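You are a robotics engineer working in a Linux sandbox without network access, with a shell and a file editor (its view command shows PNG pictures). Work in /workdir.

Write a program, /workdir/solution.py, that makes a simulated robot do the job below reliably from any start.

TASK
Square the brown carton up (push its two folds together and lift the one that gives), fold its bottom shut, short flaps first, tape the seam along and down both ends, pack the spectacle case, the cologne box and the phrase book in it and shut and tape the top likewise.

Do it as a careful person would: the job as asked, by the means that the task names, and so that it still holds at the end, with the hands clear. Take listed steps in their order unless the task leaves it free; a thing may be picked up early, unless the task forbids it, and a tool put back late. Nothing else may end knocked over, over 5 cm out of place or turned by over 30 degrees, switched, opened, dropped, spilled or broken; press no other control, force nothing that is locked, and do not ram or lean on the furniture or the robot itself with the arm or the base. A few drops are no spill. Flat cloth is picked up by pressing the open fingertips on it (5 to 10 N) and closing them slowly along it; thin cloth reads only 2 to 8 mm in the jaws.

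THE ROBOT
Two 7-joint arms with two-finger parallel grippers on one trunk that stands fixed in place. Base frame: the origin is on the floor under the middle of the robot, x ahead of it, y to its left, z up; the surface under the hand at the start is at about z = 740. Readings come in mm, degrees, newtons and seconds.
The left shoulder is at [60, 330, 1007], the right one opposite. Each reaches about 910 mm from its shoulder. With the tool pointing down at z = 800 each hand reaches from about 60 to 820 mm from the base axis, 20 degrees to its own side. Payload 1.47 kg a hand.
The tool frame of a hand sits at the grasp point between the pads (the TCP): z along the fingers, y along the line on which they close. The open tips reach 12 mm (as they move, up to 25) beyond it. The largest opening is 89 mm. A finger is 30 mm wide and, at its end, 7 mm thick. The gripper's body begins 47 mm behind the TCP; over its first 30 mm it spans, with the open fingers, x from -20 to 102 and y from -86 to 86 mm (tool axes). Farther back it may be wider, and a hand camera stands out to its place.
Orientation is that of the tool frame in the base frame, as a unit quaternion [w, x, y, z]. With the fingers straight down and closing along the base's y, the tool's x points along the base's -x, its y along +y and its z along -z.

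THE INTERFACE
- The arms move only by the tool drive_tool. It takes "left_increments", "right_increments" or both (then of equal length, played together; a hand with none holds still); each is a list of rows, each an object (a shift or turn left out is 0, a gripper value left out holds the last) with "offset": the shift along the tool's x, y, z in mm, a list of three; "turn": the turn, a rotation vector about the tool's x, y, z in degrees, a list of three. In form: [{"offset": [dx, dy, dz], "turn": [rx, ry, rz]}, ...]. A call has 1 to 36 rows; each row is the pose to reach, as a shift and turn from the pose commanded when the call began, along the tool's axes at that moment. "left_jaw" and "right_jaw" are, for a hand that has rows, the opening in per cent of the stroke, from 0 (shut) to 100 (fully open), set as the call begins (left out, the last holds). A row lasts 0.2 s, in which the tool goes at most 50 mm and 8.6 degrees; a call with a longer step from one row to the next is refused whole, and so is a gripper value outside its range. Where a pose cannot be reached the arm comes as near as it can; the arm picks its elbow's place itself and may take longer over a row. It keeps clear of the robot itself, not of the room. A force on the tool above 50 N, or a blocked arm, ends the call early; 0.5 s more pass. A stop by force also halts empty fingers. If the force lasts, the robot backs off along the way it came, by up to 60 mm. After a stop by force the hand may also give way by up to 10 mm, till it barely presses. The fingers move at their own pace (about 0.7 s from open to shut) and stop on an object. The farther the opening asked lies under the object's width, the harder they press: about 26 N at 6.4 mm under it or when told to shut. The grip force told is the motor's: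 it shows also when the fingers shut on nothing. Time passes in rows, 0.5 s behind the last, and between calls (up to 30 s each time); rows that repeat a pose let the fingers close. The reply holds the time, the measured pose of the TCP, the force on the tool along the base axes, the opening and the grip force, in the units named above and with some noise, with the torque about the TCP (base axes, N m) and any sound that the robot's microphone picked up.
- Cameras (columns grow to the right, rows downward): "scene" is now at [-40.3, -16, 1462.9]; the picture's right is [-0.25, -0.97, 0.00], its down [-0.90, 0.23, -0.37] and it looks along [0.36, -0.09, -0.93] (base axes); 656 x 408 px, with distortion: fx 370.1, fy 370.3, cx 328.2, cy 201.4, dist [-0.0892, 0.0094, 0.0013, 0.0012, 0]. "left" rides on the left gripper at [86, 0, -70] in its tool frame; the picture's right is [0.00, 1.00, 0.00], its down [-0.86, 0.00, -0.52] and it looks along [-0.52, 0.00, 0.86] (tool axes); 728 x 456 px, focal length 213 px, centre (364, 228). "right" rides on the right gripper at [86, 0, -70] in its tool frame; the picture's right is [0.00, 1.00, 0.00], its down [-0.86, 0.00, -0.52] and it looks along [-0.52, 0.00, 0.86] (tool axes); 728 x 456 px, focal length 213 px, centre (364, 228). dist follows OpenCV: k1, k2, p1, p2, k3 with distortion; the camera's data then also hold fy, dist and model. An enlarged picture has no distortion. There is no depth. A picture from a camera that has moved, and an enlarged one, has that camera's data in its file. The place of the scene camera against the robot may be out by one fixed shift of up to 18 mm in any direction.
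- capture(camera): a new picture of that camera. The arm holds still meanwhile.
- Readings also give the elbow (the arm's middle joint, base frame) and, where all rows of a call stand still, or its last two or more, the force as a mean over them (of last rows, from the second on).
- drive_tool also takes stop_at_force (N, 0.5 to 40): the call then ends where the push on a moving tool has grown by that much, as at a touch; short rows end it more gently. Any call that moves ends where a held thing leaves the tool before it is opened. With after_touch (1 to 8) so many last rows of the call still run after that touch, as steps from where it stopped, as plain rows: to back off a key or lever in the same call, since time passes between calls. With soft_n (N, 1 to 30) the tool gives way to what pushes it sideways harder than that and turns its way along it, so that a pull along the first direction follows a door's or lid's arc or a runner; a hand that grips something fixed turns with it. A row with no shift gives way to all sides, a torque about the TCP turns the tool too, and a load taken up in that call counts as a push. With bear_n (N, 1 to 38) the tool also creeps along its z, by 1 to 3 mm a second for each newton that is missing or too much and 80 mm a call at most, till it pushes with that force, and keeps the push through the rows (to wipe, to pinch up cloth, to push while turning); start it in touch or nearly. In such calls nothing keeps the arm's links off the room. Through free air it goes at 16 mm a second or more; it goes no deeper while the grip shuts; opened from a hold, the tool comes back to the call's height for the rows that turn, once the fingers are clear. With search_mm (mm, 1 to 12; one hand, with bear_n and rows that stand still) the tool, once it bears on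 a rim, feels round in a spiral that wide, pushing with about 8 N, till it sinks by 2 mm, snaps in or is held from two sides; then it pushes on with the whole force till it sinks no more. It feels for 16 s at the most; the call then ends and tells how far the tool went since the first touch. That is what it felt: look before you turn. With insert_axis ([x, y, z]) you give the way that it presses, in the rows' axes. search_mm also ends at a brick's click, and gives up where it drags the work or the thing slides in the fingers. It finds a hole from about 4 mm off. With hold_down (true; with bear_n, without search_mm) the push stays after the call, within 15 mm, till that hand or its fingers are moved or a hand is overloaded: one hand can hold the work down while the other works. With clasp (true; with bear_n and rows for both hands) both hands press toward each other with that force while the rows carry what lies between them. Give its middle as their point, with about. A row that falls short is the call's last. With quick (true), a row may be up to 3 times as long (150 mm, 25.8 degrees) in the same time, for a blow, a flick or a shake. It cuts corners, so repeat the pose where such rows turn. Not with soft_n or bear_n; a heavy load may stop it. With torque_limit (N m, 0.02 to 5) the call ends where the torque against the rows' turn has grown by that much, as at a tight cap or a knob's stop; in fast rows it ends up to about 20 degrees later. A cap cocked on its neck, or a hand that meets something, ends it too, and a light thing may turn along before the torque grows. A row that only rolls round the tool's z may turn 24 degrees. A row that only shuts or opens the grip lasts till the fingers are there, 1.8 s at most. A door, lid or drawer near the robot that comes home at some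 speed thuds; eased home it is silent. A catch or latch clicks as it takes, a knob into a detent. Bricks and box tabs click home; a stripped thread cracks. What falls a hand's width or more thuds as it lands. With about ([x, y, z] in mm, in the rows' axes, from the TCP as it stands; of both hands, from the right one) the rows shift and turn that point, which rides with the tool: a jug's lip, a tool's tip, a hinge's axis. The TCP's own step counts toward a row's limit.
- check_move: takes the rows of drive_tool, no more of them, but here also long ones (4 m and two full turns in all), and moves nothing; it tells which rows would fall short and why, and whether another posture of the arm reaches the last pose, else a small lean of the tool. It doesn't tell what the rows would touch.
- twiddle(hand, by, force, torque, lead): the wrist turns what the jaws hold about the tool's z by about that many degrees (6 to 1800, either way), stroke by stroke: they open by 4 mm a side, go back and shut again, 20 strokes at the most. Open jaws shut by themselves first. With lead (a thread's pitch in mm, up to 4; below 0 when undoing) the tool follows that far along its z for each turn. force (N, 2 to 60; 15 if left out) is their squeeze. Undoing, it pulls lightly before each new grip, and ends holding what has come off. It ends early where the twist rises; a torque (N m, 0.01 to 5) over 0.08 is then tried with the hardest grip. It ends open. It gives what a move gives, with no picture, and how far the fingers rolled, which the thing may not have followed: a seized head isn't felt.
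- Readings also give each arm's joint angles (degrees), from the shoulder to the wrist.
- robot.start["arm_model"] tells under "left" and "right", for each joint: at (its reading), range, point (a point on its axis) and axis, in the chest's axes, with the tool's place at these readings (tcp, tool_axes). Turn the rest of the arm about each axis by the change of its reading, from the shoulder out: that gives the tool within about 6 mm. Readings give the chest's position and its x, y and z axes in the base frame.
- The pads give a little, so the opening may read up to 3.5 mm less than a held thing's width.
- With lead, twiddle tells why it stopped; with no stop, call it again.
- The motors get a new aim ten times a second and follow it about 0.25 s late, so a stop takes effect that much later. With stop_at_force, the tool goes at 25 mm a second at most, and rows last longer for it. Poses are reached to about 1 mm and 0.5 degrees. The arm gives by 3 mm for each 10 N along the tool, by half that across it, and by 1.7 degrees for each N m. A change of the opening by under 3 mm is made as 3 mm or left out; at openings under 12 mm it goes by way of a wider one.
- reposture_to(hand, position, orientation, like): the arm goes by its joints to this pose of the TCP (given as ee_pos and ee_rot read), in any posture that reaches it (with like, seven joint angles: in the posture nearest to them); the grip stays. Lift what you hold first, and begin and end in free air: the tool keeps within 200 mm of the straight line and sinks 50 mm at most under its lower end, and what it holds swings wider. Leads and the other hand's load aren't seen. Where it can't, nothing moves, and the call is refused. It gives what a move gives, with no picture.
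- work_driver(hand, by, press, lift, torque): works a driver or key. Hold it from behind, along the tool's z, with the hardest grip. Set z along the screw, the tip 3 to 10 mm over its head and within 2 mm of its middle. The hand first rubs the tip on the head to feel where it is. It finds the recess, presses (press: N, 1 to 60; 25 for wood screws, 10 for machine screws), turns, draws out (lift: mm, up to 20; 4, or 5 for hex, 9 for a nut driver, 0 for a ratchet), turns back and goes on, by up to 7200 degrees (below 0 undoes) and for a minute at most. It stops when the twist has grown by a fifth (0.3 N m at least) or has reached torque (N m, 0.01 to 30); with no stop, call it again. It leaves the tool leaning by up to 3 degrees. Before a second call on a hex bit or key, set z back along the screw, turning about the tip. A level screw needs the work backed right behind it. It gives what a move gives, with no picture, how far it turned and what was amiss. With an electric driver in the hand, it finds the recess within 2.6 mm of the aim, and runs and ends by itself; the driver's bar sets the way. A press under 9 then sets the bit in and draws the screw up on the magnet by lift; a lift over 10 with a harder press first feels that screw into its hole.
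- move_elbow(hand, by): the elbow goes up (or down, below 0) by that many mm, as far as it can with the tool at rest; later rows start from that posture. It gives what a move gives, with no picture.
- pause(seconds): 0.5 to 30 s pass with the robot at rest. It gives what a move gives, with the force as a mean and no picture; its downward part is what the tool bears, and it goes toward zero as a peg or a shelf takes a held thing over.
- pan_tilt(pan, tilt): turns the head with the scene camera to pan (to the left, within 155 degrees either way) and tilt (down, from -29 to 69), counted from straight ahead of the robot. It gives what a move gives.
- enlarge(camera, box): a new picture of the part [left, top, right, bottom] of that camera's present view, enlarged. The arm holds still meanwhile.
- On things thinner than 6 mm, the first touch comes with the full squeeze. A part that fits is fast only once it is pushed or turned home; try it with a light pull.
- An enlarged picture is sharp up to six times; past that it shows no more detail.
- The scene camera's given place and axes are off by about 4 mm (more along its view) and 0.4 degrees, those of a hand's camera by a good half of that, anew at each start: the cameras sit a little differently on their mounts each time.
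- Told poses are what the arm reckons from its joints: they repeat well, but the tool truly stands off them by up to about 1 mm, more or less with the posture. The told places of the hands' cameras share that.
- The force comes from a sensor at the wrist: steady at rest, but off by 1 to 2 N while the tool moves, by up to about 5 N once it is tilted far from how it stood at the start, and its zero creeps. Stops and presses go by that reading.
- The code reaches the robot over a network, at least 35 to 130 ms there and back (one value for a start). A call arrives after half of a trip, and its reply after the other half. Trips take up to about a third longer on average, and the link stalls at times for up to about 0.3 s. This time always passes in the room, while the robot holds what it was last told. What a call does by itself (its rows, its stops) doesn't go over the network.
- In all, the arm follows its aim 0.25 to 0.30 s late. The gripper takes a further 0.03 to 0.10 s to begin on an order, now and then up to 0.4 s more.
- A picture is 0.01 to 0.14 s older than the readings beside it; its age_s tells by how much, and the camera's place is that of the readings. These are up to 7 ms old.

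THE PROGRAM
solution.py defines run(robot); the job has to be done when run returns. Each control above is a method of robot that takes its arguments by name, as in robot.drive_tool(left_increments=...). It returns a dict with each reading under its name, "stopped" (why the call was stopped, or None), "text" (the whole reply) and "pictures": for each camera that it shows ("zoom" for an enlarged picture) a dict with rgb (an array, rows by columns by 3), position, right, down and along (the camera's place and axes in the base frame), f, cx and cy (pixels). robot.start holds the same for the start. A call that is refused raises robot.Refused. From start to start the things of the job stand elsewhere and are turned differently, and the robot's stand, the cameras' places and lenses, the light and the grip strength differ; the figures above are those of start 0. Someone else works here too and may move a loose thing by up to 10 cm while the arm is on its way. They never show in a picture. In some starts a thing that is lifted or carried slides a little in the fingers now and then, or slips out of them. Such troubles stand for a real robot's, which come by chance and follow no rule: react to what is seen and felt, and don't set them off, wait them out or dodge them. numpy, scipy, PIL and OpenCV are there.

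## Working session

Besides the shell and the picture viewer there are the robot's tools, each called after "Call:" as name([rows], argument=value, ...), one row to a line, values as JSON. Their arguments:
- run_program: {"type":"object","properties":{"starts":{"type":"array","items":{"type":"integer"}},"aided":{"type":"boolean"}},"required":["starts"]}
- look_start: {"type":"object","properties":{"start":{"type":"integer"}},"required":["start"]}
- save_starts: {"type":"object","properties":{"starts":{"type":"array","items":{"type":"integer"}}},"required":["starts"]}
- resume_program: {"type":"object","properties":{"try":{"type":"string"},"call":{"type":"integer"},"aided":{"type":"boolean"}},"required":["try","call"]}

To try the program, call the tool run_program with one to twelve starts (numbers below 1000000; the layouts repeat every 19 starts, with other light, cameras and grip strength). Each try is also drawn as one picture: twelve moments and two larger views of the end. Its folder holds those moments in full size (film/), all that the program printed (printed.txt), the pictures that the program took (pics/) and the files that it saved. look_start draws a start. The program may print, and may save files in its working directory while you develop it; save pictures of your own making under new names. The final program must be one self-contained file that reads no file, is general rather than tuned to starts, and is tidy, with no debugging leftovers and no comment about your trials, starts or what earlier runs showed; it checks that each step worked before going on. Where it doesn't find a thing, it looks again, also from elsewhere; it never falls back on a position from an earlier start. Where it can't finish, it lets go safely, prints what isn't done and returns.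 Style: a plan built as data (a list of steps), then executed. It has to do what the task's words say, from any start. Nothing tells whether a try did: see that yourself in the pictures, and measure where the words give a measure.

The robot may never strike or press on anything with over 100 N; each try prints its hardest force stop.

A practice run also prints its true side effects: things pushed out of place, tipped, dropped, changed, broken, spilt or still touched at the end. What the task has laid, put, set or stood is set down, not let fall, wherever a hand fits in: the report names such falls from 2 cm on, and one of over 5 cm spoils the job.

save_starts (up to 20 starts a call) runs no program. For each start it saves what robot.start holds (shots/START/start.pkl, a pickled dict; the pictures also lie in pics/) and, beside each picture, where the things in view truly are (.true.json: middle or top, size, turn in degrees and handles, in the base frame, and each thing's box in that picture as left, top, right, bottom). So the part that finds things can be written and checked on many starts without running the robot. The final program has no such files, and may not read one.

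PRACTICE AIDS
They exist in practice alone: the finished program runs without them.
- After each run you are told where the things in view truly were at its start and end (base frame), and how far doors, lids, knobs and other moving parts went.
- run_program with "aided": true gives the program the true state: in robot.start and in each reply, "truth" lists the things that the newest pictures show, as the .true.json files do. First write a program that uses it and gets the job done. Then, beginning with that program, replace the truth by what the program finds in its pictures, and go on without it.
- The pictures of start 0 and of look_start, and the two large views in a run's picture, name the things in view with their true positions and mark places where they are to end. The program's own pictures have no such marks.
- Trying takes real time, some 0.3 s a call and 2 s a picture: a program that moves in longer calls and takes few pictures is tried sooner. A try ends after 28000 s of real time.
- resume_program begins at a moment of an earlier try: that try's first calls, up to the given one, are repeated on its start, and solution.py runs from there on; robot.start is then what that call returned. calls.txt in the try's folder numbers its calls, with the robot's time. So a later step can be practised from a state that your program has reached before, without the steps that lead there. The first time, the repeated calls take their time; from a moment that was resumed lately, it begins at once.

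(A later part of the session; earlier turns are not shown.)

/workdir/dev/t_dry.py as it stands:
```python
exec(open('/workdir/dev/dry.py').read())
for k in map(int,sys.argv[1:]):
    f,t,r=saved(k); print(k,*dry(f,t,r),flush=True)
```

```bash
cd /workdir; cat src/2_arms.py
```

```text
# ------------------------------------------------------------------ the arms

STROKE = 88.7
FINGER_HALF_WIDTH, FINGER_THICKNESS = 15.0, 7.0
WRIST_TO_TCP, EASY_REACH = 247.0, 625.0
TRAVEL_HEIGHT, MIDLINE, ELBOW_ROOM = TABLE + 390, -230.0, 220.0
TOLERABLE, HOPELESS = 1.5, 20.0    # as faults
MAST = np.linspace(vec(-90, 0, TABLE), vec(-60, 0, TABLE + 720), 12)
CAMERA = vec(90, 0, -80)
# An arm is reckoned as a chain of points from the shoulder over the TCP to the camera.
ELBOW, WRIST, GRIPPER, TCP = 4, 10, 12, 15
LINK_POINTS = np.array([np.interp(np.arange(17), [0, ELBOW, WRIST, 11, TCP, 16], knot) for knot in np.eye(6)]).T


def tip_reach(opening):
    """How far the fingertips stand out beyond the TCP."""
    return float(np.interp(opening, [0, 20, 44.5, 55, 64, STROKE], [24.5, 25.2, 23.7, 22.3, 20.6, 12.3]))


def fingertips(point, R, opening, x=0.0, y=0.0):
    """Tool pose that has the spot (x, y) of the fingertips' plane at a point."""
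    return Pose(point - R @ vec(x, y, tip_reach(opening)), R)


def hand_parts(opening):
    """Boxes round the gripper's body, its camera, its fingers and their knuckles."""
    half = opening / 2
    finger = [block((-17, 17), (half - 2, half + 14), (-22, tip_reach(opening) + 2)),
              block((-16, 16), (half, half + 45), (-55, -30))]
    return [block((-45, 31), (-56, 56), (-68, -46)), block((65, 110), (-20, 20), (-105, -60)),
            *[part * vec(1, side, 1) for side in (1, -1) for part in finger]]


def fault(margin, comfortable):
    """Nothing for a comfortable margin, one for no margin, and steeply more beyond."""
    return np.maximum(1 - margin / comfortable, 0) ** 4


class Postures(NamedTuple):
    """Postures in which an arm can begin a way."""
    faults: np.ndarray
    joints: np.ndarray
    links: np.ndarray    # by posture, moment and point of the chain


class Arm:
    """Kinematics of one arm, to choose a posture that lasts through a whole way."""

    def __init__(self, start, hand):
        model, chest = start['arm_model'][hand], np.array(start['chest axes'])
        self.side = SIDE[hand]
        self.at, self.limits = np.array(model['at']), np.array(model['range'])
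        self.points = start['chest position'] + np.array(model['point']) @ chest
        self.axes = np.array([unit(a) for a in np.array(model['axis']) @ chest])
        self.tool = Pose(start['chest position'] + np.array(model['tcp']) @ chest,
                         (np.array(model['tool_axes']) @ chest).T)
        self.seeds = np.random.default_rng(0).uniform(
            [-120, -50, -120, 70, -90, -20, -160], [120, 50, 120, 160, 90, 110, 160], (120, 7))

    def in_reach(self, pose):
        """The pose, drawn toward the shoulder as far as the arm's length asks."""
        out = pose.place(-WRIST_TO_TCP * Z) - self.points[1]
        reach = EASY_REACH + 50 * np.linalg.norm(np.cross(unit(out), pose.R[:, 2])) ** 2
        excess = np.linalg.norm(out[:2]) - math.sqrt(max(reach ** 2 - out[2] ** 2, 0))
        return pose.moved(-max(excess, 0) * unit(out * (X + Y)))

    def forward(self, joints):
        """TCP, tool axes, joint points and joint axes for rows of joint angles."""
        R, t = np.tile(np.eye(3), (len(joints), 1, 1)), np.zeros((len(joints), 3))
        points, directions = [], []
        for point, axis, angle in zip(self.points, self.axes, np.radians(joints - self.at).T):
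            points.append(R @ point + t)
            directions.append(R @ axis)
            R = R @ Rotation.from_rotvec(angle[:, None] * axis).as_matrix()
            t = points[-1] - R @ point
        return R @ self.tool.p + t, R @ self.tool.R, np.stack(points, 1), np.stack(directions, 1)

    def solve(self, joints, pose, rounds):
        """Least joint motion toward a pose; also gives what is still missing."""
        for _ in range(rounds):
            p, R, points, directions = self.forward(joints)
            error = np.hstack([pose.p - p, 300 * Rotation.from_matrix(pose.R @ R.swapaxes(1, 2)).as_rotvec()])
            jacobian = np.concatenate([np.cross(directions, p[:, None] - points), 300 * directions], 2)
            gram = jacobian.swapaxes(1, 2) @ jacobian + 100 * np.eye(6)
            change = np.degrees(jacobian @ np.linalg.solve(gram, error[..., None]))[..., 0]
            change *= np.minimum(1, 20 / (np.abs(change).max(1, keepdims=True) + 1e-9))
            joints = np.clip(joints + change, *self.limits.T)
        return joints, np.linalg.norm(error, axis=1)

    def skeleton(self, joints):
        """The chain of points for rows of joint angles."""
        p, R, points, _ = self.forward(joints)
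        knots = np.stack([*points.swapaxes(0, 1)[1:6:2], p - WRIST_TO_TCP * R[:, :, 2], p, p + R @ CAMERA], 1)
        return np.einsum('ij,njk->nik', LINK_POINTS, knots)

    @staticmethod
    def crowding(links, room):
        """How badly the links come near the furniture, the arm's own column and the mast."""
        arm = links[:, :, ELBOW:GRIPPER + 2]
        beside_column = links[:, :, WRIST] - links[:, :, 0]
        beside_column[..., 2] = np.maximum(beside_column[..., 2], 0)
        return (fault((arm[..., 2] - 50 - np.maximum(room.height(arm, 62), TABLE + 60)).min((1, 2)), 60)
                + fault(np.linalg.norm(beside_column, axis=2).min(1) - 140, 60)
                + fault(np.linalg.norm(arm[..., None, :] - MAST, axis=4).min((1, 2, 3)) - 95, 60))

    def postures(self, rows, present, room, settled):
        """Plays the rows from many postures, or from the present one alone, and keeps the best."""
        first = present[None]
        if not settled:
            first, missing = self.solve(np.vstack([first, self.seeds]), rows[0], 40)
            first = first[missing <= max(2, missing.min())]
        joints, links, to_limit, short = first, [], [], []
        for pose in rows:
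            joints, missing = self.solve(joints, pose, 4)
            links.append(self.skeleton(joints))
            to_limit.append(np.minimum(joints - self.limits[:, 0], self.limits[:, 1] - joints).min(1))
            short.append(missing)
        links = np.stack(links, 1)
        faults = (fault(np.min(to_limit, 0) - 4, 30) + np.max(short, 0) / 2 + self.crowding(links, room)
                  + (first[:, 2] / 200) ** 2 + np.abs(first - present).sum(1) / 2000)
        best = np.argsort(faults)[:30]
        return Postures(faults[best], first[best], links[best].astype(np.float32))


class Grip(NamedTuple):
    tool: Pose       # in the thing's frame
    hover: Pose      # from where the hand's camera looks for the thing
    width: float     # of the thing between the pads
    wide: float      # the opening on the way down
    tight: float     # the opening that is asked for to hold it
    firm: bool = True    # whether the thing keeps its pose between the pads


@dataclass
class Load:
    hand: str
    name: str
    grip: Grip
    opening: float
    first_seen: Pose = None    # the thing in the tool's frame, before it was lifted
    slid: Pose = STILL         # what the tool has to make up for since then


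class Hands:
    """Moves both hands through poses given in the base frame."""

    def __init__(self, robot):
        self.robot, self.reply = robot, robot.start
        self.arms = {hand: Arm(robot.start, hand) for hand in SIDE}
        self.aim = {hand: self.pose(hand) for hand in SIDE}
        self.zero = {hand: np.zeros(3) for hand in SIDE}
        self.load = None

    def call(self, name, **arguments):
        try:
            reply = getattr(self.robot, name)(**arguments)
        except self.robot.Refused as refusal:
            raise Trouble(f'{name} was refused: {refusal}') from refusal
        if 'left_ee_pos' in reply:
            self.reply = reply
        return reply

    def pose(self, hand):
        w, x, y, z = self.reply[hand + '_ee_rot']
        return Pose(np.array(self.reply[hand + '_ee_pos']), Rotation.from_quat([x, y, z, w]).as_matrix())

    def joints(self, hand):
        return np.array(self.reply[hand + '_joint angles'])

    def opening(self, hand):
        return self.reply[hand + '_width']

    def force(self, hand):
        return np.array(self.reply[hand + '_contact_force']) - self.zero[hand]

    def wait(self, seconds):
        self.call('pause', seconds=seconds)

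    def tare(self, *hands):
        self.wait(0.5)
        for hand in hands:
            self.zero[hand] = self.zero[hand] + self.force(hand)

    def increments(self, rows):
        def from_aim(aim, poses):
            return [{'offset': (aim.inverse() @ pose).p.tolist(), 'turn': rotation.tolist()}
                    for pose, rotation in zip(poses, running_turns(aim.R, [pose.R for pose in poses]))]

        return {hand + '_increments': from_aim(self.aim[hand], poses) for hand, poses in rows.items()}

    def play(self, rows, openings=None, **options):
        """Plays equally long lists of poses; tells whether a touch ended them."""
        count = len(next(iter(rows.values())))
        jaws = {hand + '_jaw': min(100.0, 100 * width / STROKE) for hand, width in (openings or {}).items()}
        for first in range(0, count, 36):
            increments = self.increments({hand: poses[first:first + 36] for hand, poses in rows.items()})
            reply = self.call('drive_tool', **increments, **(jaws if first == 0 else {}), **options)
            stop = reply['stopped'] or ('a pose is out of reach' if 'out of reach' in reply['text'] else None)
            wanted = {hand: rows.get(hand, [self.aim[hand]] * count) for hand in SIDE}
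            self.aim = {hand: self.pose(hand) if stop else wanted[hand][:first + 36][-1] for hand in SIDE}
            self.check_load()
            if stop and 'changed' in stop:
                return True
            if stop:
                # Open fingers that come off the flaps are reported like a lost load.
                where = re.search(r'stopped in row (\d+) .*the held thing left', reply['text'])
                if not where:
                    raise Hindered(stop)
                row = min(first + int(where[1]), count) - 1
                return self.move({hand: poses[row:] for hand, poses in wanted.items()}, 45, 8, **options)
        return False

    def grip(self, hand, name, grip):
        self.set_jaws({hand: grip.tight})
        self.load = Load(hand, name, grip, self.opening(hand))

    def let_go(self, opening):
        hand, self.load = self.load.hand, None
        self.set_jaws({hand: opening})

    def holds(self, hand):
        return self.load is not None and self.load.hand == hand

    def slid(self, hand):
        return self.load.slid if self.holds(hand) else STILL

    def check_load(self):
        load = self.load
        if load and self.opening(load.hand) < load.opening - 3.5:
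            self.load = None
            raise Trouble(f'the {load.name} slipped out of the fingers')

    def ease_off(self):
        """Gives way to whatever the hands bear on."""
        for _ in range(4):
            pushes = {hand: self.force(hand) for hand in SIDE if np.linalg.norm(self.force(hand)) > 9}
            if pushes:
                self.shift({hand: 8 * unit(push) for hand, push in pushes.items()}, 4)

    def move(self, ways, step=35, twist=7, openings=None, **options):
        """Takes each hand through its pose or list of poses."""
        ways = {hand: [self.aim[hand]] + as_way(way) for hand, way in ways.items()}
        return self.play(dict(zip(ways, fill_in(list(ways.values()), step, twist))), openings, **options)

    def feel_way(self, ways, step=15):
        """Moves slowly where nothing should be met."""
        require(not self.move(ways, step, stop_at_force=10), 'something is in the way')

    def shift(self, offsets, step=35, **options):
        return self.move({hand: self.aim[hand].moved(offset) for hand, offset in offsets.items()}, step, **options)

    def set_jaws(self, openings):
        self.play({hand: [self.aim[hand]] for hand in openings}, openings)

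    def press(self, directions, newtons, stiffness, reach=25):
        """Feeds each hand along its direction till it pushes with that force."""
        fed = dict.fromkeys(directions, 0.0)
        for _ in range(14):
            lack = {hand: newtons + self.force(hand) @ way for hand, way in directions.items()}
            if max(map(abs, lack.values())) < 0.7 + 0.1 * newtons:
                return
            feed = {hand: float(np.clip(lack[hand] / stiffness, -6, 6)) for hand in directions}
            fed = {hand: fed[hand] + feed[hand] for hand in directions}
            require(max(fed.values()) < reach, 'nothing pushes back where the carton should be')
            self.play({hand: [self.aim[hand].moved(feed[hand] * way * part) for part in (0.5, 1, 1, 1)]
                       for hand, way in directions.items()})
        raise Trouble('the push does not settle')

    def aloft(self, hand, pose):
        """The pose at a height where neither hand nor load can swing into anything, and that on its own side."""
        over = pose.at_height(TRAVEL_HEIGHT + (80 if self.holds(hand) else 0))
        intrusion = max(0, ELBOW_ROOM - SIDE[hand] * (pose.p[1] - MIDLINE))
        return [self.arms[hand].in_reach(over.moved(aside * SIDE[hand] * Y)) for aside in (0, intrusion)]

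    def withdraw(self, **options):
        """Takes both hands straight up and then apart; where the arms hinder each other, a little apart first."""
        for sidestep in (0, 40, 80):
            first = {hand: self.aim[hand].moved(sidestep * vec(0, side, 0.3)) for hand, side in SIDE.items()}
            ways = {hand: [pose] + self.aloft(hand, pose) for hand, pose in first.items()}
            ways = {hand: way for hand, way in ways.items() if self.aim[hand].gap(way[-1])[0] > 2}
            with suppress(Hindered):
                if not (ways and self.move(ways, 45, **options)):
                    return
            self.ease_off()
        raise Trouble('the hands cannot be withdrawn')

    def back_out(self):
        """Withdraws by feel, as it is not known what the hands are near."""
        self.ease_off()
        self.withdraw(stop_at_force=15)

    def rows_from_aloft(self, ways):
        ways = {hand: self.aloft(hand, way[0])[::-1] + way for hand, way in ways.items()}
        return {hand: way[:1] + rows for (hand, way), rows in zip(ways.items(), fill_in(list(ways.values()), 60, 15))}

    def fault_of(self, hand, way, room):
        """How badly a way suits an arm that has the room to itself."""
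        rows = self.rows_from_aloft({hand: way})[hand]
        return self.arms[hand].postures(rows, self.joints(hand), room, False).faults[0]

    def rank_postures(self, hand, rows, room, settled):
        """An arm's postures for rows that are played beside the other arm's, and their faults."""
        own, other = (self.arms[side].postures(rows.get(side, [self.aim[side]]), self.joints(side), room, fixed)
                      for side, fixed in ((hand, False), (OTHER[hand], OTHER[hand] in settled)))
        faults = own.faults.copy()
        for i, links in enumerate(own.links):
            gaps = np.linalg.norm(links[:, 2:, None] - other.links[:, :, None, 2:], axis=4)
            gaps[:, :, GRIPPER - 1:, GRIPPER - 1:] = np.inf
            faults[i] += np.min(fault(gaps.min((1, 2, 3)) - 95, 70) + other.faults - other.faults.min())
        return own.joints, faults

    def reposture(self, hand, pose, joints):
        """Tells whether the arm got to the pose, if not in that posture then in its present one."""
        x, y, z, w = Rotation.from_matrix(pose.R).as_quat().tolist()
        try:
            reply = self.call('reposture_to', hand=hand, position=pose.p.tolist(), orientation=[w, x, y, z],
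                              like=joints.tolist())
        except Trouble:
            if self.falling_short({hand: [pose]}):
                return False
            self.move({hand: pose}, 45)
            return True
        self.aim[hand] = self.pose(hand) if reply['stopped'] else pose
        self.check_load()
        require(not reply['stopped'], reply['stopped'])
        return True

    def falling_short(self, rows):
        """The hands that could not play their rows to the end."""
        picks = np.unique(np.linspace(0, len(next(iter(rows.values()))) - 1, 36).round().astype(int))
        reply = self.call('check_move', **self.increments({hand: [rows[hand][i] for i in picks] for hand in rows}))
        return [hand for hand in rows if f'{hand} hand would fall short' in reply['text']]

    def begin(self, ways, room):
        """Brings hands high over the first poses of their ways, in postures that last all along."""
        self.withdraw()
        rows, tried = self.rows_from_aloft(ways), {hand: [] for hand in ways}
        unfit = list(ways)
        for _ in range(5):
            for hand in unfit.copy():
                joints, faults = self.rank_postures(hand, rows, room, SIDE.keys() - set(unfit))
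                require(faults.min() < HOPELESS, f'the {hand} arm cannot get there')
                faults += sum(0.5 * (np.abs(joints - earlier).max(1) < 25) for earlier in tried[hand])
                tried[hand].append(joints[faults.argmin()])
                if self.reposture(hand, rows[hand][0], tried[hand][-1]):
                    unfit.remove(hand)
            unfit = unfit or self.falling_short(rows)
            if not unfit:
                self.move({hand: self.aloft(hand, way[0])[0] for hand, way in ways.items()}, 45)
                return
        raise Trouble(f'the {unfit[0]} arm has no posture for it')

    def outlines(self):
        """Convex bodies that enclose both arms."""
        bodies, cube = [], block(*[(-52, 52)] * 3)
        for hand, arm in self.arms.items():
            bodies += [self.pose(hand).place(part) for part in hand_parts(self.opening(hand))]
            bodies += [point + cube for point in arm.skeleton(self.joints(hand)[None])[0, :TCP - 1]]
        return bodies
```

```bash
cd /workdir; cat src/3_shapes.py src/4_eyes.py
```

```text
# ------------------------------------------------------------------ the things

HALF_LENGTH, HALF_WIDTH, HALF_BOARD = 107.0, 72.0, 1.75
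SHORT_HINGE, SHORT_FLAP, LONG_HINGE, LONG_FLAP = 44.0, 66.0, 48.0, 70.0
LONG_PANEL, SHORT_PANEL = 210.0, 140.0
# Height of the walls' middle either way up, and of the floor inside.
BOTTOM_UP, TOP_UP, FLOOR = 119.0, 50.0, 8.0
ROLLER, GUN_COLOURS = 12.0, 'red or tape'
GUN, OVERTURNED = 'tape gun', 'overturned tape gun'
ON_BELLY, ON_BACK, ON_ROLL = ON_EDGE = 'tape gun on its belly', 'tape gun on its back', 'tape gun on its roll'


class Item(NamedTuple):
    colour: str
    size: tuple      # length, width, height
    coloured: float  # how far its colour reaches down its sides
    depth: float     # how far the fingertips reach down its sides
    seat: tuple      # its place along the carton and its height there
    hand_at: float   # the hand's place along the carton, where its camera clears the flaps


ITEMS = {
    'spectacle case': Item('red', (150, 54, 34), 30, 13, (0, FLOOR), 22),
    'cologne box': Item('blue', (100, 56, 36), 34, 24, (46, FLOOR + 34), 30),
    'phrase book': Item('green', (84, 58, 26), 2, 19, (-53, FLOOR + 34), -34),
}


def carton_faces(roll, corner=87.0, bottom=(90, 90), top=(0, 0)):
    """Walls and flaps, rolled from bottom up; a pair gives how far the short and the long flaps are folded."""
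    c, s = cos_sin(corner)
    long = (LONG_PANEL / 2 + 3.7 * s) * Y
    short = (SHORT_PANEL / 2 + 3.7 * s) * vec(s, -c, 0)
    faces = []
    for side in (1, -1):
        for kind, (middle, half, hinge, flap) in enumerate([(long, short, SHORT_HINGE, SHORT_FLAP),
                                                            (short, long, LONG_HINGE, LONG_FLAP)]):
            edge = side * middle + np.outer([1, -1], half)
            inward = -side * unit(middle - half * (middle @ half) / (half @ half))
            faces.append([edge + hinge * Z, edge - hinge * Z])
            for up, angles in ((Z, bottom), (-Z, top)):
                c, s = cos_sin(angles[kind])
                root = edge + np.outer([-4, 4], unit(half)) + (hinge + HALF_BOARD * abs(s)) * up
                faces.append([root, root + (flap + HALF_BOARD * s) * (c * up + s * inward)])
    faces = np.reshape(faces, (-1, 4, 3)) @ turn(Y, roll).T
    return faces + (4 * cos_sin(corner)[0] ** 2 - faces[..., 2].min()) * Z


def gun_disc(radius, heights):
    return np.array([vec(-105.3 + radius * c, 60.3 + radius * s, z)
                     for c, s in map(cos_sin, range(0, 360, 15)) for z in heights])


# The gun's frame lies under its roller, x pointing away from the handle.
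GUN_HUB, GUN_HANDLE = gun_disc(36.7, [54]), block((-294, -164), (23.8, 43.8), (15, 44))
GUN_ROLL = gun_disc(53.5, [5, 54])
GUN_TAPE = [np.array([vec(*corner, z) for corner in corners for z in (6, 54)])
            for corners in ([(-11, -6), (-58, 85)], [(-11, -6), (6, -10), (10, 8), (-11, 22)])]
GUN_PLATE = np.array([(-181, 17, 2), (-181, 76, 2), (-100, 76, 2), (0, 22, 2), (10, 0, 2), (0, -12, 2)])
GUN_OUTLINE = [np.vstack([gun_disc(54, [0, 56]), block((-14, 14), (-14, 28), (0, 58))]), GUN_HANDLE]


def resting(pose, parts):
    """The pose, at the height where the lowest of these parts is on the table."""
    return pose.moved(-pose.place(np.vstack(parts))[:, 2].min() * Z)


# The ways in which the gun can come to rest.
LIES = {name: resting(turned(Y, pitch) @ turned(X, roll), GUN_OUTLINE) for name, pitch, roll in [
    (GUN, 0, 0), (OVERTURNED, -4, 180), (ON_BELLY, -7.4, 90), (ON_BACK, -21, -90), (ON_ROLL, 26, -90)]}


class Shape(NamedTuple):
    colour: str
    parts: Callable        # its convex parts, given how far its springy crease is off the usual angle
    yaws: range = range(-30, 31, 15)
    cover: np.ndarray = None    # a plate that hides the parts from one side


def item_shape(item):
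    length, width, height = item.size
    box = block((-length / 2, length / 2), (-width / 2, width / 2), (height - item.coloured, height))
    return Shape(item.colour, lambda bend: [box], range(0, 180, 30))


def fallen_gun_shape(lie):
    parts = [lie.place(part) for part in (GUN_ROLL, GUN_HANDLE, *GUN_TAPE)]
    return Shape(GUN_COLOURS, lambda bend: parts, range(0, 360, 20), lie.place(GUN_PLATE))


SHAPES = {
    'flat': Shape('card', lambda bend: carton_faces(-90, 2, (0, 0))),
    'tube': Shape('card', lambda bend: carton_faces(-90, 74 + bend, (0, 0))),
    'upended': Shape('card', lambda bend: carton_faces(0, bottom=(0, 0))),
    'bottom folded': Shape('card', lambda bend: carton_faces(0, bottom=(95, 52 + bend))),
    'bottom taped': Shape('card', lambda bend: carton_faces(0)),
    'on its side': Shape('card', lambda bend: carton_faces(90)),
    'open': Shape('card', lambda bend: carton_faces(180)),
    'flared': Shape('card', lambda bend: carton_faces(180, top=(0, bend - 43))),
    'top folded': Shape('card', lambda bend: carton_faces(180, top=(88, 52 + bend))),
    'top taped': Shape('card', lambda bend: carton_faces(180, top=(90, 90))),
    **{name: fallen_gun_shape(lie) for name, lie in LIES.items()},
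    GUN: Shape('red', lambda bend: [GUN_HUB, GUN_HANDLE], range(0, 360, 20)),
    **{name: item_shape(item) for name, item in ITEMS.items()},
}


def outline(name, pose=STILL):
    """The convex parts of a whole thing."""
    if name in LIES:
        return [(pose @ LIES[name]).place(part) for part in GUN_OUTLINE]
    return [pose.place(part) for part in SHAPES[name].parts(0)]


def top_of(name):
    body = SHAPES[name].parts(0)[0]
    return vec(*body.mean(0)[:2], body[:, 2].max() + (3 if name in LIES else 0))


def middle_of(shape):
    return outline(shape)[0][:, 2].mean() * Z


def tipped(shape, angle):
    """Pose of a carton that is rolled about its middle, and stands on its lowest edge."""
    return resting(turned(Y, angle) @ STILL.moved(-middle_of(shape)), outline(shape))


def rim(name):
    """Points all round a thing, a little above the table."""
    edges = [np.linspace(part, np.roll(part, shift, 0), 5) for part in outline(name) for shift in (2, 4)]
    return np.vstack([edge.reshape(-1, 3) for edge in edges]) * (X + Y) + 10 * Z


class Room(NamedTuple):
    """The table's edges, and the foot and left end of what leans behind the things; a shelf may stand at the left."""
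    front: float
    left: float
    back: float
    back_left: float

    def height(self, points, margin):
        """The height of the furniture under points that are to keep a margin from the shelf."""
        x, y = points[..., 0], points[..., 1]
        behind = np.clip(1.7 * (x - self.back) * (y < self.back_left + margin), 0, 275)
        return TABLE + np.where((x > self.front + 395 - margin) & (y > self.left + 25 - margin), 340, behind)



# ------------------------------------------------------------------ seeing

# Colours as log(R / G) and log(G / B), counted from the table's; glossy things look paler under a sheen.
COLOURS = {'grey': [(0, 0)], 'card': [(0.24, 0.38)], 'tape': [(0.5, 0.85)], 'red': [(0.8, 0.02), (0.45, -0.04)],
           'blue': [(-0.33, -0.42), (-0.15, -0.21)], 'green': [(-0.38, 0.3), (-0.22, 0.16)]}
HEAD_POSES = [(-22, 56), (-22, 68), (0, 54), (-45, 54)]
ROUGH_FIT, GOOD_FIT, SURE_FIT = 0.3, 0.24, 0.09


class View:
    """A picture, free of distortion, with each pixel's distance from the known colours."""

    def __init__(self, picture, hidden, offset=0):
        rgb, f = np.asarray(picture['rgb'], np.uint8), picture['f']
        self.camera = Pose(vec(*picture['position']) + offset,
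                           np.column_stack([picture['right'], picture['down'], picture['along']]))
        self.f, self.centre = f, vec(picture['cx'], picture['cy'])
        if picture.get('dist') is not None:
            self.f = 0.92 * f
            given, ideal = (np.array([[fx, 0, self.centre[0]], [0, fy, self.centre[1]], Z])
                            for fx, fy in ((f, picture.get('fy', f)), (self.f, self.f)))
            rgb = cv2.undistort(rgb, given, np.array(picture['dist'], float), None, ideal)
        rgb = cv2.GaussianBlur(rgb.astype(np.float32), (0, 0), 0.7)
        self.light = rgb.max(2)
        self.trust = np.clip((self.light - 16) / 16, 0, 1)
        self.hide(hidden)
        tint = -np.diff(np.log(rgb + 4), axis=2)
        bright = tint[self.light * self.trust > 50]
        if len(bright) > 500:
            plain = np.linalg.norm(bright - np.percentile(bright, 25, 0), axis=1) < 0.15
            tint -= np.median(bright[plain] if plain.any() else bright, 0)
        self.distance = {name: np.min([cv2.magnitude(tint[..., 0] - a, tint[..., 1] - b) for a, b in shades], 0)
                         for name, shades in COLOURS.items()}

    def depth(self, points):
        return (points - self.camera.p) @ self.camera.R[:, 2]

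    def project(self, points):
        local = (points - self.camera.p) @ self.camera.R
        return self.centre + self.f * local[..., :2] / np.maximum(local[..., 2:], 10)

    def on_level(self, pixels, z):
        rays = np.column_stack([(pixels - self.centre) / self.f, np.ones(len(pixels))]) @ self.camera.R.T
        return self.camera.p + rays * (z - self.camera.p[2]) / np.minimum(rays[:, 2:], -1e-3)

    def sample(self, image, points):
        """Values of an image at a grid of points in the base frame; nothing where they are out of view."""
        return cv2.remap(image, self.project(points).astype(np.float32), None, cv2.INTER_LINEAR)

    def mask(self, bodies):
        mask = np.zeros(self.light.shape, np.uint8)
        for body in bodies:
            cv2.fillConvexPoly(mask, cv2.convexHull(np.int32(16 * self.project(body))), 1, shift=4)
        return mask

    def silhouette(self, shape, pose, bend):
        """The mask of a shape's parts, less what its cover hides."""
        bodies = [pose.place(part) for part in shape.parts(bend)]
        mask = self.mask(bodies)
        if shape.cover is not None:
            a, b, c = (cover := pose.place(shape.cover))[:3]
            if np.prod((np.array([self.camera.p, bodies[0].mean(0)]) - a) @ np.cross(b - a, c - a)) < 0:
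                mask[self.mask([cover]) > 0] = 0
        return mask

    def hide(self, bodies):
        self.trust[self.mask([body for body in bodies if self.depth(body).min() > 15]) > 0] = 0

    def shows_whole(self, name, pose):
        """Whether no coloured part of a thing in this pose would be hidden."""
        return all(self.sample(self.trust, pose.place(part)[None]).mean() > 0.6 for part in SHAPES[name].parts(0))

    def evidence(self, colour):
        """1 where a pixel has the colour, -1 where it has another, 0 where it says nothing."""
        own, other = (np.min([distance for name, distance in self.distance.items() if (name in colour) == meant], 0)
                      for meant in (True, False))
        evidence = np.clip((other - own) / 0.2, -1, 1) * self.trust
        if colour in ('card', GUN_COLOURS):
            # Tape and packed things lie within the carton's outline, and under a sheen the roll looks like card.
            evidence[(evidence < 0) & (other < self.distance['grey'])] = 0
        return evidence


class Sighting(NamedTuple):
    pose: Pose
    bend: float
    misfit: float    # the share of the shape and its surroundings that looks otherwise


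class Overlay:
    """Lays a shape over the patches of its colour. A state is four numbers, the last one a small deviation."""

    def __init__(self, name, views, pose_of):
        self.shape, self.views, self.pose_of = SHAPES[name], views, pose_of
        self.sharp = [view.evidence(self.shape.colour) for view in views]
        self.soft = [cv2.GaussianBlur(evidence, (0, 0), 2) for evidence in self.sharp]

    def masks(self, state):
        return [view.silhouette(self.shape, self.pose_of(*state), np.clip(state[3], -25, 25)) for view in self.views]

    def cost(self, state):
        return 0.02 * state[3] ** 2 - sum(cv2.mean(evidence, mask)[0] * cv2.countNonZero(mask)
                                          for evidence, mask in zip(self.soft, self.masks(state)))

    def settle(self, state, *sizes):
        for size in sizes:
            simplex = np.vstack([state, state + size * np.diag([1, 1, 0.6, 1])])
            state = minimize(self.cost, state, method='Nelder-Mead',
                             options={'initial_simplex': simplex, 'xatol': size / 25, 'fatol': np.inf, 'maxfev': 250}).x
        return state

    def misfit(self, state):
        agrees = differs = area = 0
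        for evidence, mask in zip(self.sharp, self.masks(state)):
            core, near, far = (operation(mask, np.ones((size, size), np.uint8)) > 0
                               for operation, size in ((cv2.erode, 3), (cv2.dilate, 5), (cv2.dilate, 15)))
            agrees += np.maximum(evidence[core], 0).sum()
            differs += np.maximum(-evidence[core], 0).sum() + np.maximum(evidence[far & ~near], 0).sum()
            area += core.sum()
        return 1.0 if agrees < max(100, 0.2 * area) else (differs + 0.02 * area) / (agrees + differs)

    def sighting(self, state):
        return Sighting(self.pose_of(*state), state[3], self.misfit(state))


def find(name, views, guess, reach):
    """The best match for a thing that stands as the guess does, within reach of it."""
    shape = SHAPES[name]
    # The points of the shape that may be the centre of a patch; of the gun, its roll and its handle may show apart.
    centres = np.array([part.mean(0) for part in shape.parts(0)])
    anchors = np.linspace(*centres[:2], 3) if name in LIES else centres.mean(0, keepdims=True)
    middle = anchors[0]
    expected = guess.place(middle)

    def pose_of(x, y, yaw, _):
        return Pose(vec(x, y, guess.p[2]), turn(Z, yaw)) @ STILL.moved(-middle * (X + Y))

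    def seeds(places):
        return [min((vec(*(place + turn(Z, yaw) @ (middle - anchor))[:2], yaw, 0)
                     for yaw in guess.yaw + np.array(shape.yaws)), key=overlay.cost)
                for place, anchor in product(places, anchors)]

    overlay = Overlay(name, views, pose_of)
    starts = sorted(seeds(expected + block((0, -60, 60), (0, -60, 60), [0])), key=overlay.cost)[:3]
    for view, evidence in zip(views, overlay.soft):
        _, _, stats, patches = cv2.connectedComponentsWithStats(np.uint8(evidence > 0.3))
        largest = [i for i in 1 + np.argsort(-stats[1:, cv2.CC_STAT_AREA])[:6] if stats[i, cv2.CC_STAT_AREA] > 60]
        starts += seeds(p for p in view.on_level(patches[largest], expected[2]) if np.linalg.norm(p - expected) < reach)
    states = [state for state in (overlay.settle(start, 16) for start in starts)
              if np.linalg.norm(state[:2] - expected[:2]) < reach]
    if not states:
        return Sighting(guess, 0.0, 1.0)
    patch = min(states, key=overlay.misfit)[:2]
    state = min((state for state in states if np.linalg.norm(state[:2] - patch) < 40), key=overlay.cost)
    if name not in LIES:
        state[2] = guess.yaw + (state[2] - guess.yaw + 90) % 180 - 90
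    return overlay.sighting(overlay.settle(state, 6, 2))


def search(name, view, guess, reach):
    """How doubtful the best match in a wide view is, and its pose; what is partly hidden may be something else."""
    pose, _, misfit = find(name, [view], guess, reach)
    return misfit + 0.12 * (not view.shows_whole(name, pose)), pose


def find_in_hand(name, view, tool, grip):
    """The best match for a thing that was gripped so, and may have slid between the pads."""
    overlay = Overlay(name, [view], lambda x, z, angle, y: tool @ Pose(vec(x, y, z), turn(Y, angle)) @ grip.inverse())
    states = [overlay.settle(vec(0, 0, angle, 0), 8, 4, 1.5) for angle in (-20, 0, 20)]
    return overlay.sighting(min(states, key=overlay.cost))


def find_room(view, flat, things):
    """The table's front and left edges, and the foot of whatever stands behind the things."""
    bodies = [part for name, pose in {**things, 'flat': flat}.items() for part in outline(name, pose)]
    rightmost, leftmost = np.percentile(np.vstack(bodies)[:, 1], (0, 100))
    bare = np.uint8(view.trust > 0) & ~cv2.dilate(view.mask(bodies), np.ones((9, 9), np.uint8))

    def grid(xs, ys):
        return np.stack(np.broadcast_arrays(xs[:, None], ys, TABLE), 2)

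    def edge(places, points):
        """Going outward, the first steep fall in brightness."""
        light = np.ma.array(view.sample(view.light, points), mask=view.sample(bare, points) == 0)
        fall = np.ma.median(light[:-2] - light[2:], 1).filled(0)
        return places[1 + np.argmax(fall >= 0.6 * fall.max())]

    xs = np.arange(flat.p[0], 120, -3)
    front = edge(xs, grid(xs, np.arange(rightmost, leftmost, 10)))
    ys = leftmost - 30 + np.arange(0, 300, 3)
    left = edge(ys, grid(front + np.arange(20, 330, 10), ys).swapaxes(0, 1))
    beyond = grid(np.arange(flat.p[0] + 190, 1000, 3), np.arange(-650, left - 30, 3))
    printed = cv2.erode(view.sample(bare & (view.evidence('card') > 0.5), beyond), np.ones((3, 3), np.uint8))
    if not printed.any():
        return Room(front, left, flat.p[0] + 120, left)
    return Room(front, left, beyond[printed > 0][:, 0].min() - 70, beyond[printed > 0][:, 1].max() + 28)


def shows_tape(view, carton, points):
    """Whether each of these points of the carton has more of the tape's tint than the card on both sides of it."""
    across = carton.place(points[:, None] + np.outer([-12, -6, 6, 12, -52, -42, 42, 52], X))
    tint = view.sample(view.distance['card'] - view.distance['tape'], across)
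    return np.all(np.median(tint[:, :4], 1) - np.median(tint[:, 4:], 1) > 0.25)


def area_inside(view, carton, colour):
    """Square millimetres of a colour that show through the mouth of the open carton."""
    mouth = carton.place(block((-HALF_WIDTH, HALF_WIDTH), (-HALF_LENGTH, HALF_LENGTH), [TOP_UP + SHORT_HINGE]))
    if view.depth(mouth).min() < 15:
        return 0.0
    pixel = view.depth(carton.p + TOP_UP * Z) / view.f
    return np.sum(view.evidence(colour)[view.mask([mouth]) > 0] > 0.5) * pixel ** 2


class Eyes:
    def __init__(self, hands):
        self.hands = hands
        self.offsets = dict.fromkeys(['scene', *SIDE], np.zeros(3))    # of the cameras from their told places

    def view(self, camera, hidden=()):
        picture = self.hands.call('capture', camera=camera)['pictures'][camera]
        return View(picture, [*self.hands.outlines(), *hidden], self.offsets[camera])

    def look(self, cameras):
        """Views in which the arms and their load say nothing."""
        load = self.hands.load
        held = outline(load.name, self.hands.pose(load.hand) @ (load.grip.tool @ load.slid).inverse()) if load else []
        return [self.view(camera, held) for camera in cameras]

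    def load_in_hand(self):
        """The load's pose in the tool's frame, or None."""
        load = self.hands.load
        if not load.grip.firm:
            return None
        tool = self.hands.pose(load.hand)
        sighting = find_in_hand(load.name, self.view(load.hand), tool, load.grip.tool)
        return tool.inverse() @ sighting.pose if sighting.misfit < ROUGH_FIT else None

    def watch_load(self):
        """Notes how far the load has slid, and gives that as a distance and an angle."""
        load, seen = self.hands.load, self.load_in_hand()
        if seen:
            load.slid = load.first_seen @ seen.inverse()
        return STILL.gap(load.slid)
```

```bash
cd /workdir; cat dev/build; cat dev/x_edge.py; cat dev/x_drop.py; cat dev/bx; ls runs | tail -8; time python3 dev/t_dry.py 0 1 2>&1 | tail -20
```

```text
#!/usr/bin/env python3
"""build [final] [truth] [v|vv] [from=RUN:STEP] [to=STEP] [extra=file]"""
import sys,glob,json,pickle,os
os.chdir('/workdir'); A=dict((a.split('=')+[1])[:2] for a in sys.argv[1:])
parts=sorted(glob.glob('src/*.py'))
s=''.join(open(p).read() for p in parts)
import re
if 'final' in A: s=re.sub(r'(?m)^ +(peek|note)\(.*\n','',s)
if 'truth' in A: s+=open('dev/truth_eyes.py').read()
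if 'final' not in A:
    s+=open('dev/hooks.py').read()
    if 'v' in A or 'vv' in A: s+='VERBOSE = %d\n'%(2 if 'vv' in A else 1)
    if 'quiet' in A: s+='PEEK = 0\n'
    first,state,model=0,None,None
    if 'from' in A:
        run,first=map(int,A['from'].split(':')); d=glob.glob(f"runs/{run:03d}_start{A.get('s','*')}")[0]; state=json.load(open(f'{d}/state{first}.json'))
        st=pickle.load(open('shots/%d/start.pkl'%(int(d.split('start')[1])%19),'rb')); model={k:st[k] for k in('arm_model','chest position','chest axes')}
        print('resume',os.path.basename(d),state['n'])
    s+=f"resume({first}, {int(A.get('to',99))}, {state!r}, {model!r})\n"
    if 'extra' in A: s+=open(A['extra']).read()
open('solution.py','w').write(s); compile(s,'solution.py','exec')
def gunpeek(job, tag):
    if tag not in ('tilted', 'touch', 'open', 'lies', 'hangs'): return
    r = job.hands.call('capture', camera='scene'); t = [t for t in r.get('truth') or [] if 'gun' in t['name']]
    r = job.hands.call('capture', camera='right'); t += [t for t in r.get('truth') or [] if 'gun' in t['name']]
    h = job.hands
    print('   gun', tag, *([t[0]['centre'], t[0]['yaw'], t[0]['tilt'], 'in tool', h.pose('right').inverse().place(np.array(t[0]['centre']))] if t else []), 'F', h.force('right'), 'w', h.opening('right'), h.pose('right').p)
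peek = lambda job, tag='': gunpeek(job, tag)
_mp = make_plan
def make_plan(job):
    plan = _mp(job); job.places[GUN] = job.things[GUN]; job.hands.zero = {h: np.array(job.hands.reply[h + '_contact_force']) for h in SIDE}
    first = [True]
    def fail_once():
        if first: first.pop(); raise Trouble('resumed')
    return [plan[0]._replace(actions=[fail_once] + plan[0].actions)] + plan[1:]
import random
_play = Hands.play; _rng = random.Random()
BUDGET = {'gun': _rng.uniform(0, 5000), 'item': _rng.uniform(0, 2400)}
def _play2(self, rows, openings=None, **options):
    load = self.load; kind = load and ('gun' if load.name == GUN else 'item' if load.name in ITEMS else None)
    if kind in BUDGET and load.hand in rows and load.first_seen:
        way = [self.aim[load.hand]] + rows[load.hand]
        for i, (a, b) in enumerate(zip(way, way[1:])):
            BUDGET[kind] -= a.gap(b)[0]
            if BUDGET[kind] < 0:
                del BUDGET[kind]
                _play(self, {h: r[:i + 1] for h, r in rows.items()}, openings, **options)
                print('INJECT', load.name, 'at', self.aim[load.hand].p.astype(int), 'call', Hands.n + 2)
                self.set_jaws({load.hand: load.opening + 7}); self.set_jaws({load.hand: load.grip.tight})
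                return _play(self, {h: r[i:] for h, r in rows.items()}, None, **options)
    return _play(self, rows, openings, **options)
Hands.play = _play2
#!/usr/bin/env python3
import pickle,sys,os
st=pickle.load(open('/workdir/shots/%d/start.pkl'%(int(sys.argv[2])%19),'rb')); m={k:st[k] for k in('arm_model','chest position','chest axes')}
open('/tmp/x.py','w').write(f'MODEL = {m!r}\n'+open(sys.argv[1]).read())
os.system('/workdir/dev/build quiet extra=/tmp/x.py')
078_start162
078_start163
078_start164
078_start172
079_start154
080_start158
081_start158
082_start158
0 [ 380. -210.] [1638.   178.6] [0.16, 0.43, 0.04, 0.76, 0.0, 0.41, 0.71, 0.12, 0.1, 0.09, 0.08, 0.36, 0.77, 0.0, 0.17] [0.08, 0.04, 0.08]
1 [ 380. -200.] [1784.9  178.6] [0.16, 1.13, 0.07, 0.78, 0.0, 0.6, 0.82, 0.12, 0.16, 0.12, 0.06, 0.45, 0.76, 0.0, 0.16] [0.1, 0.12, 0.06]
real	0m30.777s
user	0m28.794s
sys	0m0.442s
```

```bash
cd /workdir; cat dev/hooks.py; ls runs/080*; sed -n 155,260p runs/080*/calls.txt | cut -c1-110
```

```text
# ======================= dev hooks
import os, builtins, json, time, traceback, pickle
_log = open('log.txt', 'w'); np.set_printoptions(precision=1, suppress=True, linewidth=170)
def print(*a): builtins.print(*a, file=_log, flush=True)
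_call = Hands.call; _truth = open('truth.jsonl', 'w'); Hands.n = 0; VERBOSE = False; PEEK = 1
def _state(t):
    t = {x['name'].replace('brown carton ', ''): x for x in t}; g = lambda n: str(int(t[n]['now'])) if n in t else '?'; W = ('left', 'right', 'front', 'back')
    c = t.get('brown carton')
    return f"wall {g('left wall')} {g('right wall')} B " + ' '.join(g(w + ' bottom flap') for w in W) + ' T ' + ' '.join(g(w + ' top flap') for w in W) + (f" {[int(v) for v in c['centre']]} {c['yaw']:.0f} {c['tilt']}" if c else '')
def _logged(self, name, **k):
    try: r = _call(self, name, **k)
    except Trouble as t: print(f'   {Hands.n} REFUSED', str(t)[:200]); raise
    Hands.n += 1; Hands.moved |= name != 'capture'
    for sounds in re.findall(r'heard:(.*)', r['text']): _heard.extend(w[0] for w in re.findall(r'[a-z]+', sounds) if w in ('rip', 'snap'))
    if name == 'capture': _caps[k['camera']] += 1; _T.update({t['name'].replace('brown carton ', ''): t for t in r.get('truth') or []})
    for l in r['text'].split('\n'):
        key = l.split(':')[0]
        if not (key.startswith(('left_', 'right_', 'chest', 'head p', 'time', 'taken', 'stops so far', 'hardest press')) or 'joints allow' in key or 'cy of its own' in l or 'as was asked' in l or l in ('heard: rip', 'heard: snap') or 'tool changed' in l or l == 'every row is in reach') and l.strip(): print(f'   {Hands.n} >>', l[:170])
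    if r.get('truth') and name in ('capture', 'enlarge'): _truth.write(json.dumps({'n': Hands.n, 'time': r.get('time'), 'truth': r['truth']}) + '\n'); _truth.flush()
    if name == 'reposture_to': print(f"   {Hands.n} {k['hand'][0]} q", np.array(r[k['hand'] + '_joint angles']).astype(int), *(['like', np.array(k['like']).astype(int)] if np.abs(np.array(r[k['hand'] + '_joint angles']) - k['like']).max() > 10 else []), f'fault {Arm.last:.2f}')
    if VERBOSE and name == 'drive_tool':
        for h in SIDE:
            if h + '_increments' in k: print(f'   {Hands.n} {h[0]}', self.pose(h).p, 'F', self.force(h), 'w', self.opening(h), *([self.joints(h).astype(int)] if VERBOSE > 1 else []))
    return r
Hands.call = _logged
_plan = Hands.rank_postures
def _plan2(self, *a):
    r = _plan(self, *a); Arm.last = r[1].min(); return r
Hands.rank_postures = _plan2
_view = Eyes.view; _find = find; _T = {}; _looks = open('looks.jsonl', 'w'); _caps = dict.fromkeys(('left', 'right', 'scene'), 0)
def _view2(self, cam, hidden=()):
    if Hands.moved: _T.clear()
    Hands.moved = False; v = _view(self, cam, hidden); v.cam = cam; v.n = Hands.n; v.shot = _caps[cam]; v.reply = {k: v for k, v in self.hands.reply.items() if k.endswith(('angles', 'width', 'ee_pos', 'ee_rot'))}; v.load = self.hands.load and self.hands.load.name; return v
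Eyes.view = _view2; Hands.moved = True
def _true(name, pose):
    t = _T; g = lambda n: np.array(t[n]['centre'])
    if name in ITEMS or name == 'tape gun':
        n = 'red tape gun' if name == 'tape gun' else name
        if n not in t: return None
        return (g(n) - pose.place(vec(-141.5, 50.2, 0) if name == 'tape gun' else 0 * Y))[:2], (t[n]['yaw'] - pose.yaw + 45) % 90 - 45
    if 'brown carton' not in t: return None
    dy = t['brown carton']['yaw'] + 90 - pose.yaw
    if name == 'flat': return (g('brown carton') - pose.place(70 * Y))[:2], dy
    for a, b in (('left wall', 'right wall'), ('brown carton', 'back wall')):
        if a in t and b in t: return ((g(a) + g(b)) / 2 - pose.p)[:2], dy
def find(name, views, guess, reach):
    s = _find(name, views, guess, reach); e = _true(name, s.pose); cams = ''.join(v.cam[0] for v in views)
    print(f'   see {name} [{cams}] at', s.pose.p[:2], f'{s.pose.yaw:.1f} bend {s.bend:.0f} misfit {s.misfit:.2f} moved {guess.gap(s.pose)[0]:.0f}', *(['err', -e[0], f'{-e[1]:.1f}'] if e else []))
    _looks.write(json.dumps({'shots': [[v.cam, v.shot] for v in views], 'n': Hands.n, 'load': views[0].load, 'reply': views[0].reply, 'shape': name, 'guess': [*guess.p[:2], guess.yaw], 'reach': reach, 'true': e and [*(s.pose.p[:2] + e[0]), s.pose.yaw + e[1]]}) + '\n'); _looks.flush()
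    return s
_fih = find_in_hand
def find_in_hand(name, view, tool, grip):
    s = _fih(name, view, tool, grip); o = tool.inverse() @ s.pose @ grip
    t = [t for n, t in _T.items() if n.endswith(name)]
    print(f'   inhand {name}', o.p, f'{turn_between(np.eye(3), o.R)[1]:.1f} misfit {s.misfit:.2f}', *(['true centre', tool.inverse().place(np.array(t[0]['centre']))] if t else []))
    return s
_st = shows_tape
def shows_tape(view, carton, points):
    across = carton.place(points[:, None] + np.outer([-12, -6, 6, 12, -52, -42, 42, 52], X)); tint = view.sample(view.distance['card'] - view.distance['tape'], across)
    print('   tape', view.cam, (100 * (np.median(tint[:, :4], 1) - np.median(tint[:, 4:], 1))).astype(int)); return _st(view, carton, points)
def _inhand(job):
    load = job.hands.load
    if load:
        t = [t for t in job.hands.call('capture', camera=load.hand).get('truth') or [] if t['name'].endswith(load.name)]
        if t:
            o = job.hands.pose(load.hand).inverse().place(np.array(t[0]['centre'])); first = _held.setdefault(id(load), (o, load))[0]
            if np.linalg.norm(o - first) > 4: print('   SLID', load.name, o - first); _held[id(load)] = (o, load)
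_held = {}; _heard = []; note = print
def peek(job, tag=''):
    if PEEK == 0 and tag != '':
        if tag == 'cut': print('   heard', ''.join(_heard)); _heard.clear()
        elif job.hands.load: _heard.append('|')
        return
    _inhand(job)
    r = job.hands.call('capture', camera='scene')
    if r.get('truth'): print('   peek', tag, _state(r['truth']), *(['FL', job.hands.force('left'), 'FR', job.hands.force('right'), ''.join(_heard)] if tag != '' else []))
def _save(job, i):
    f = lambda p: [*p.p[:2], p.yaw]
    json.dump({'n': Hands.n, 'shape': job.shape, 'things': {n: f(p) for n, p in job.things.items()}, 'places': {n: f(p) for n, p in job.places.items() if n == GUN}, 'room': list(map(float, job.room)), 'carton': f(job.carton), 'head': job.eyes.offsets['scene'].tolist()}, open(f'state{i}.json', 'w'))
def _traced(f):
    def g():
        try: return f()
        except (Trouble, ValueError): print('   at', [f'{f.name}:{f.lineno}' for f in traceback.extract_tb(__import__('sys').exc_info()[2])][1:], 'call', Hands.n); raise
    return g
_carry_out = carry_out; _make_plan = make_plan; SPAN = [0, 99]
def make_plan(job):
    plan = [s._replace(actions=[_traced(a) for a in s.actions], check=s.check and _traced(s.check)) for s in _make_plan(job)]
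    job.recover = _traced(job.recover); job.titles = [s.title for s in plan]; _save(job, SPAN[0])
    return plan[SPAN[0]:SPAN[1]] + [Step('extra', [partial(f, job)]) for f in EXTRA]
EXTRA = []
def carry_out(job, step):
    i = job.titles.index(step.title, getattr(job, 'at', SPAN[0])) if step.title in job.titles else 98; job.at = i
    print(f'== {i} {step.title} call {Hands.n} t {job.hands.reply["time"]:.0f}')
    ok = _carry_out(job, step); peek(job); _save(job, i + 1)
    if i == 0: print('   room', np.array(job.room), job.eyes.offsets['scene'])
    return ok
def resume(first, last, state, model):
    SPAN[:] = first, last; init = Job.__init__
    def f(self, robot):
        robot.start = {**robot.start, **model} if state else robot.start
        if 'left_ee_pos' not in robot.start: robot.start = {**robot.start, **robot.pause(seconds=.5)}
        init(self, robot)
        if state:
            Hands.n = state['n']; self.things = {n: on_table(*v) for n, v in state['things'].items()}; self.room = Room(*state['room'])
            self.places = {n: on_table(*v) for n, v in state.get('places', {}).items()}; self.carton = on_table(*state['carton']); self.shape = state.get('shape'); self.site = self.carton; self.eyes.offsets['scene'] = vec(*state.get('head', (0, 0, 0)))
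    Job.__init__ = f
calls.txt
film
film.png
log.txt
looks.jsonl
pics
printed.txt
solution.py
state4.json
state5.json
truth.jsonl
155 293.1 s drive_tool
156 294.3 s drive_tool
157 294.4 s capture
158 295.8 s drive_tool
159 297.2 s drive_tool
160 299.7 s drive_tool
161 303.1 s drive_tool
162 305.0 s reposture_to
163 305.1 s check_move
164 305.9 s drive_tool
165 306.7 s drive_tool
166 307.8 s pan_tilt
167 307.9 s capture
168 309.7 s pan_tilt
169 309.7 s capture
170 317.2 s reposture_to
171 317.3 s check_move
172 318.9 s drive_tool
173 321.1 s drive_tool
174 321.2 s capture
175 323.5 s drive_tool
176 324.6 s pause
177 329.6 s drive_tool
178 331.0 s drive_tool
179 332.4 s drive_tool
180 333.9 s drive_tool
181 335.3 s drive_tool
182 336.7 s drive_tool
183 338.1 s drive_tool
184 339.5 s drive_tool
185 340.9 s drive_tool
186 344.9 s drive_tool
187 348.1 s drive_tool
188 348.2 s capture
189 355.0 s drive_tool
190 363.5 s drive_tool
191 364.7 s drive_tool
192 367.7 s reposture_to
193 367.8 s check_move
194 368.6 s drive_tool
195 369.4 s drive_tool
196 370.4 s pan_tilt
197 370.5 s capture
198 372.3 s pan_tilt
199 372.4 s capture
200 375.7 s pan_tilt
201 375.8 s capture
202 378.6 s pan_tilt
203 378.6 s capture
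204 382.7 s pan_tilt
205 382.8 s capture
206 388.4 s reposture_to
207 388.5 s check_move
208 390.1 s drive_tool
209 391.5 s drive_tool
210 391.6 s capture
211 395.4 s reposture_to
212 395.5 s check_move
213 396.3 s drive_tool
214 397.7 s drive_tool
215 397.8 s capture
216 405.9 s reposture_to
217 405.9 s check_move
218 406.8 s drive_tool
219 407.6 s drive_tool
220 410.0 s reposture_to
221 410.1 s check_move
222 411.7 s drive_tool
223 413.2 s drive_tool
224 413.3 s capture
225 419.5 s drive_tool
226 419.6 s capture
227 421.8 s drive_tool
228 427.3 s drive_tool
229 429.6 s drive_tool
230 431.9 s drive_tool
231 433.1 s drive_tool
232 435.4 s drive_tool
233 437.7 s drive_tool
234 439.2 s drive_tool
235 441.5 s drive_tool
236 443.8 s drive_tool
237 445.5 s drive_tool
238 447.8 s drive_tool
239 450.1 s drive_tool
240 451.1 s drive_tool
241 452.8 s drive_tool
242 454.6 s drive_tool
```

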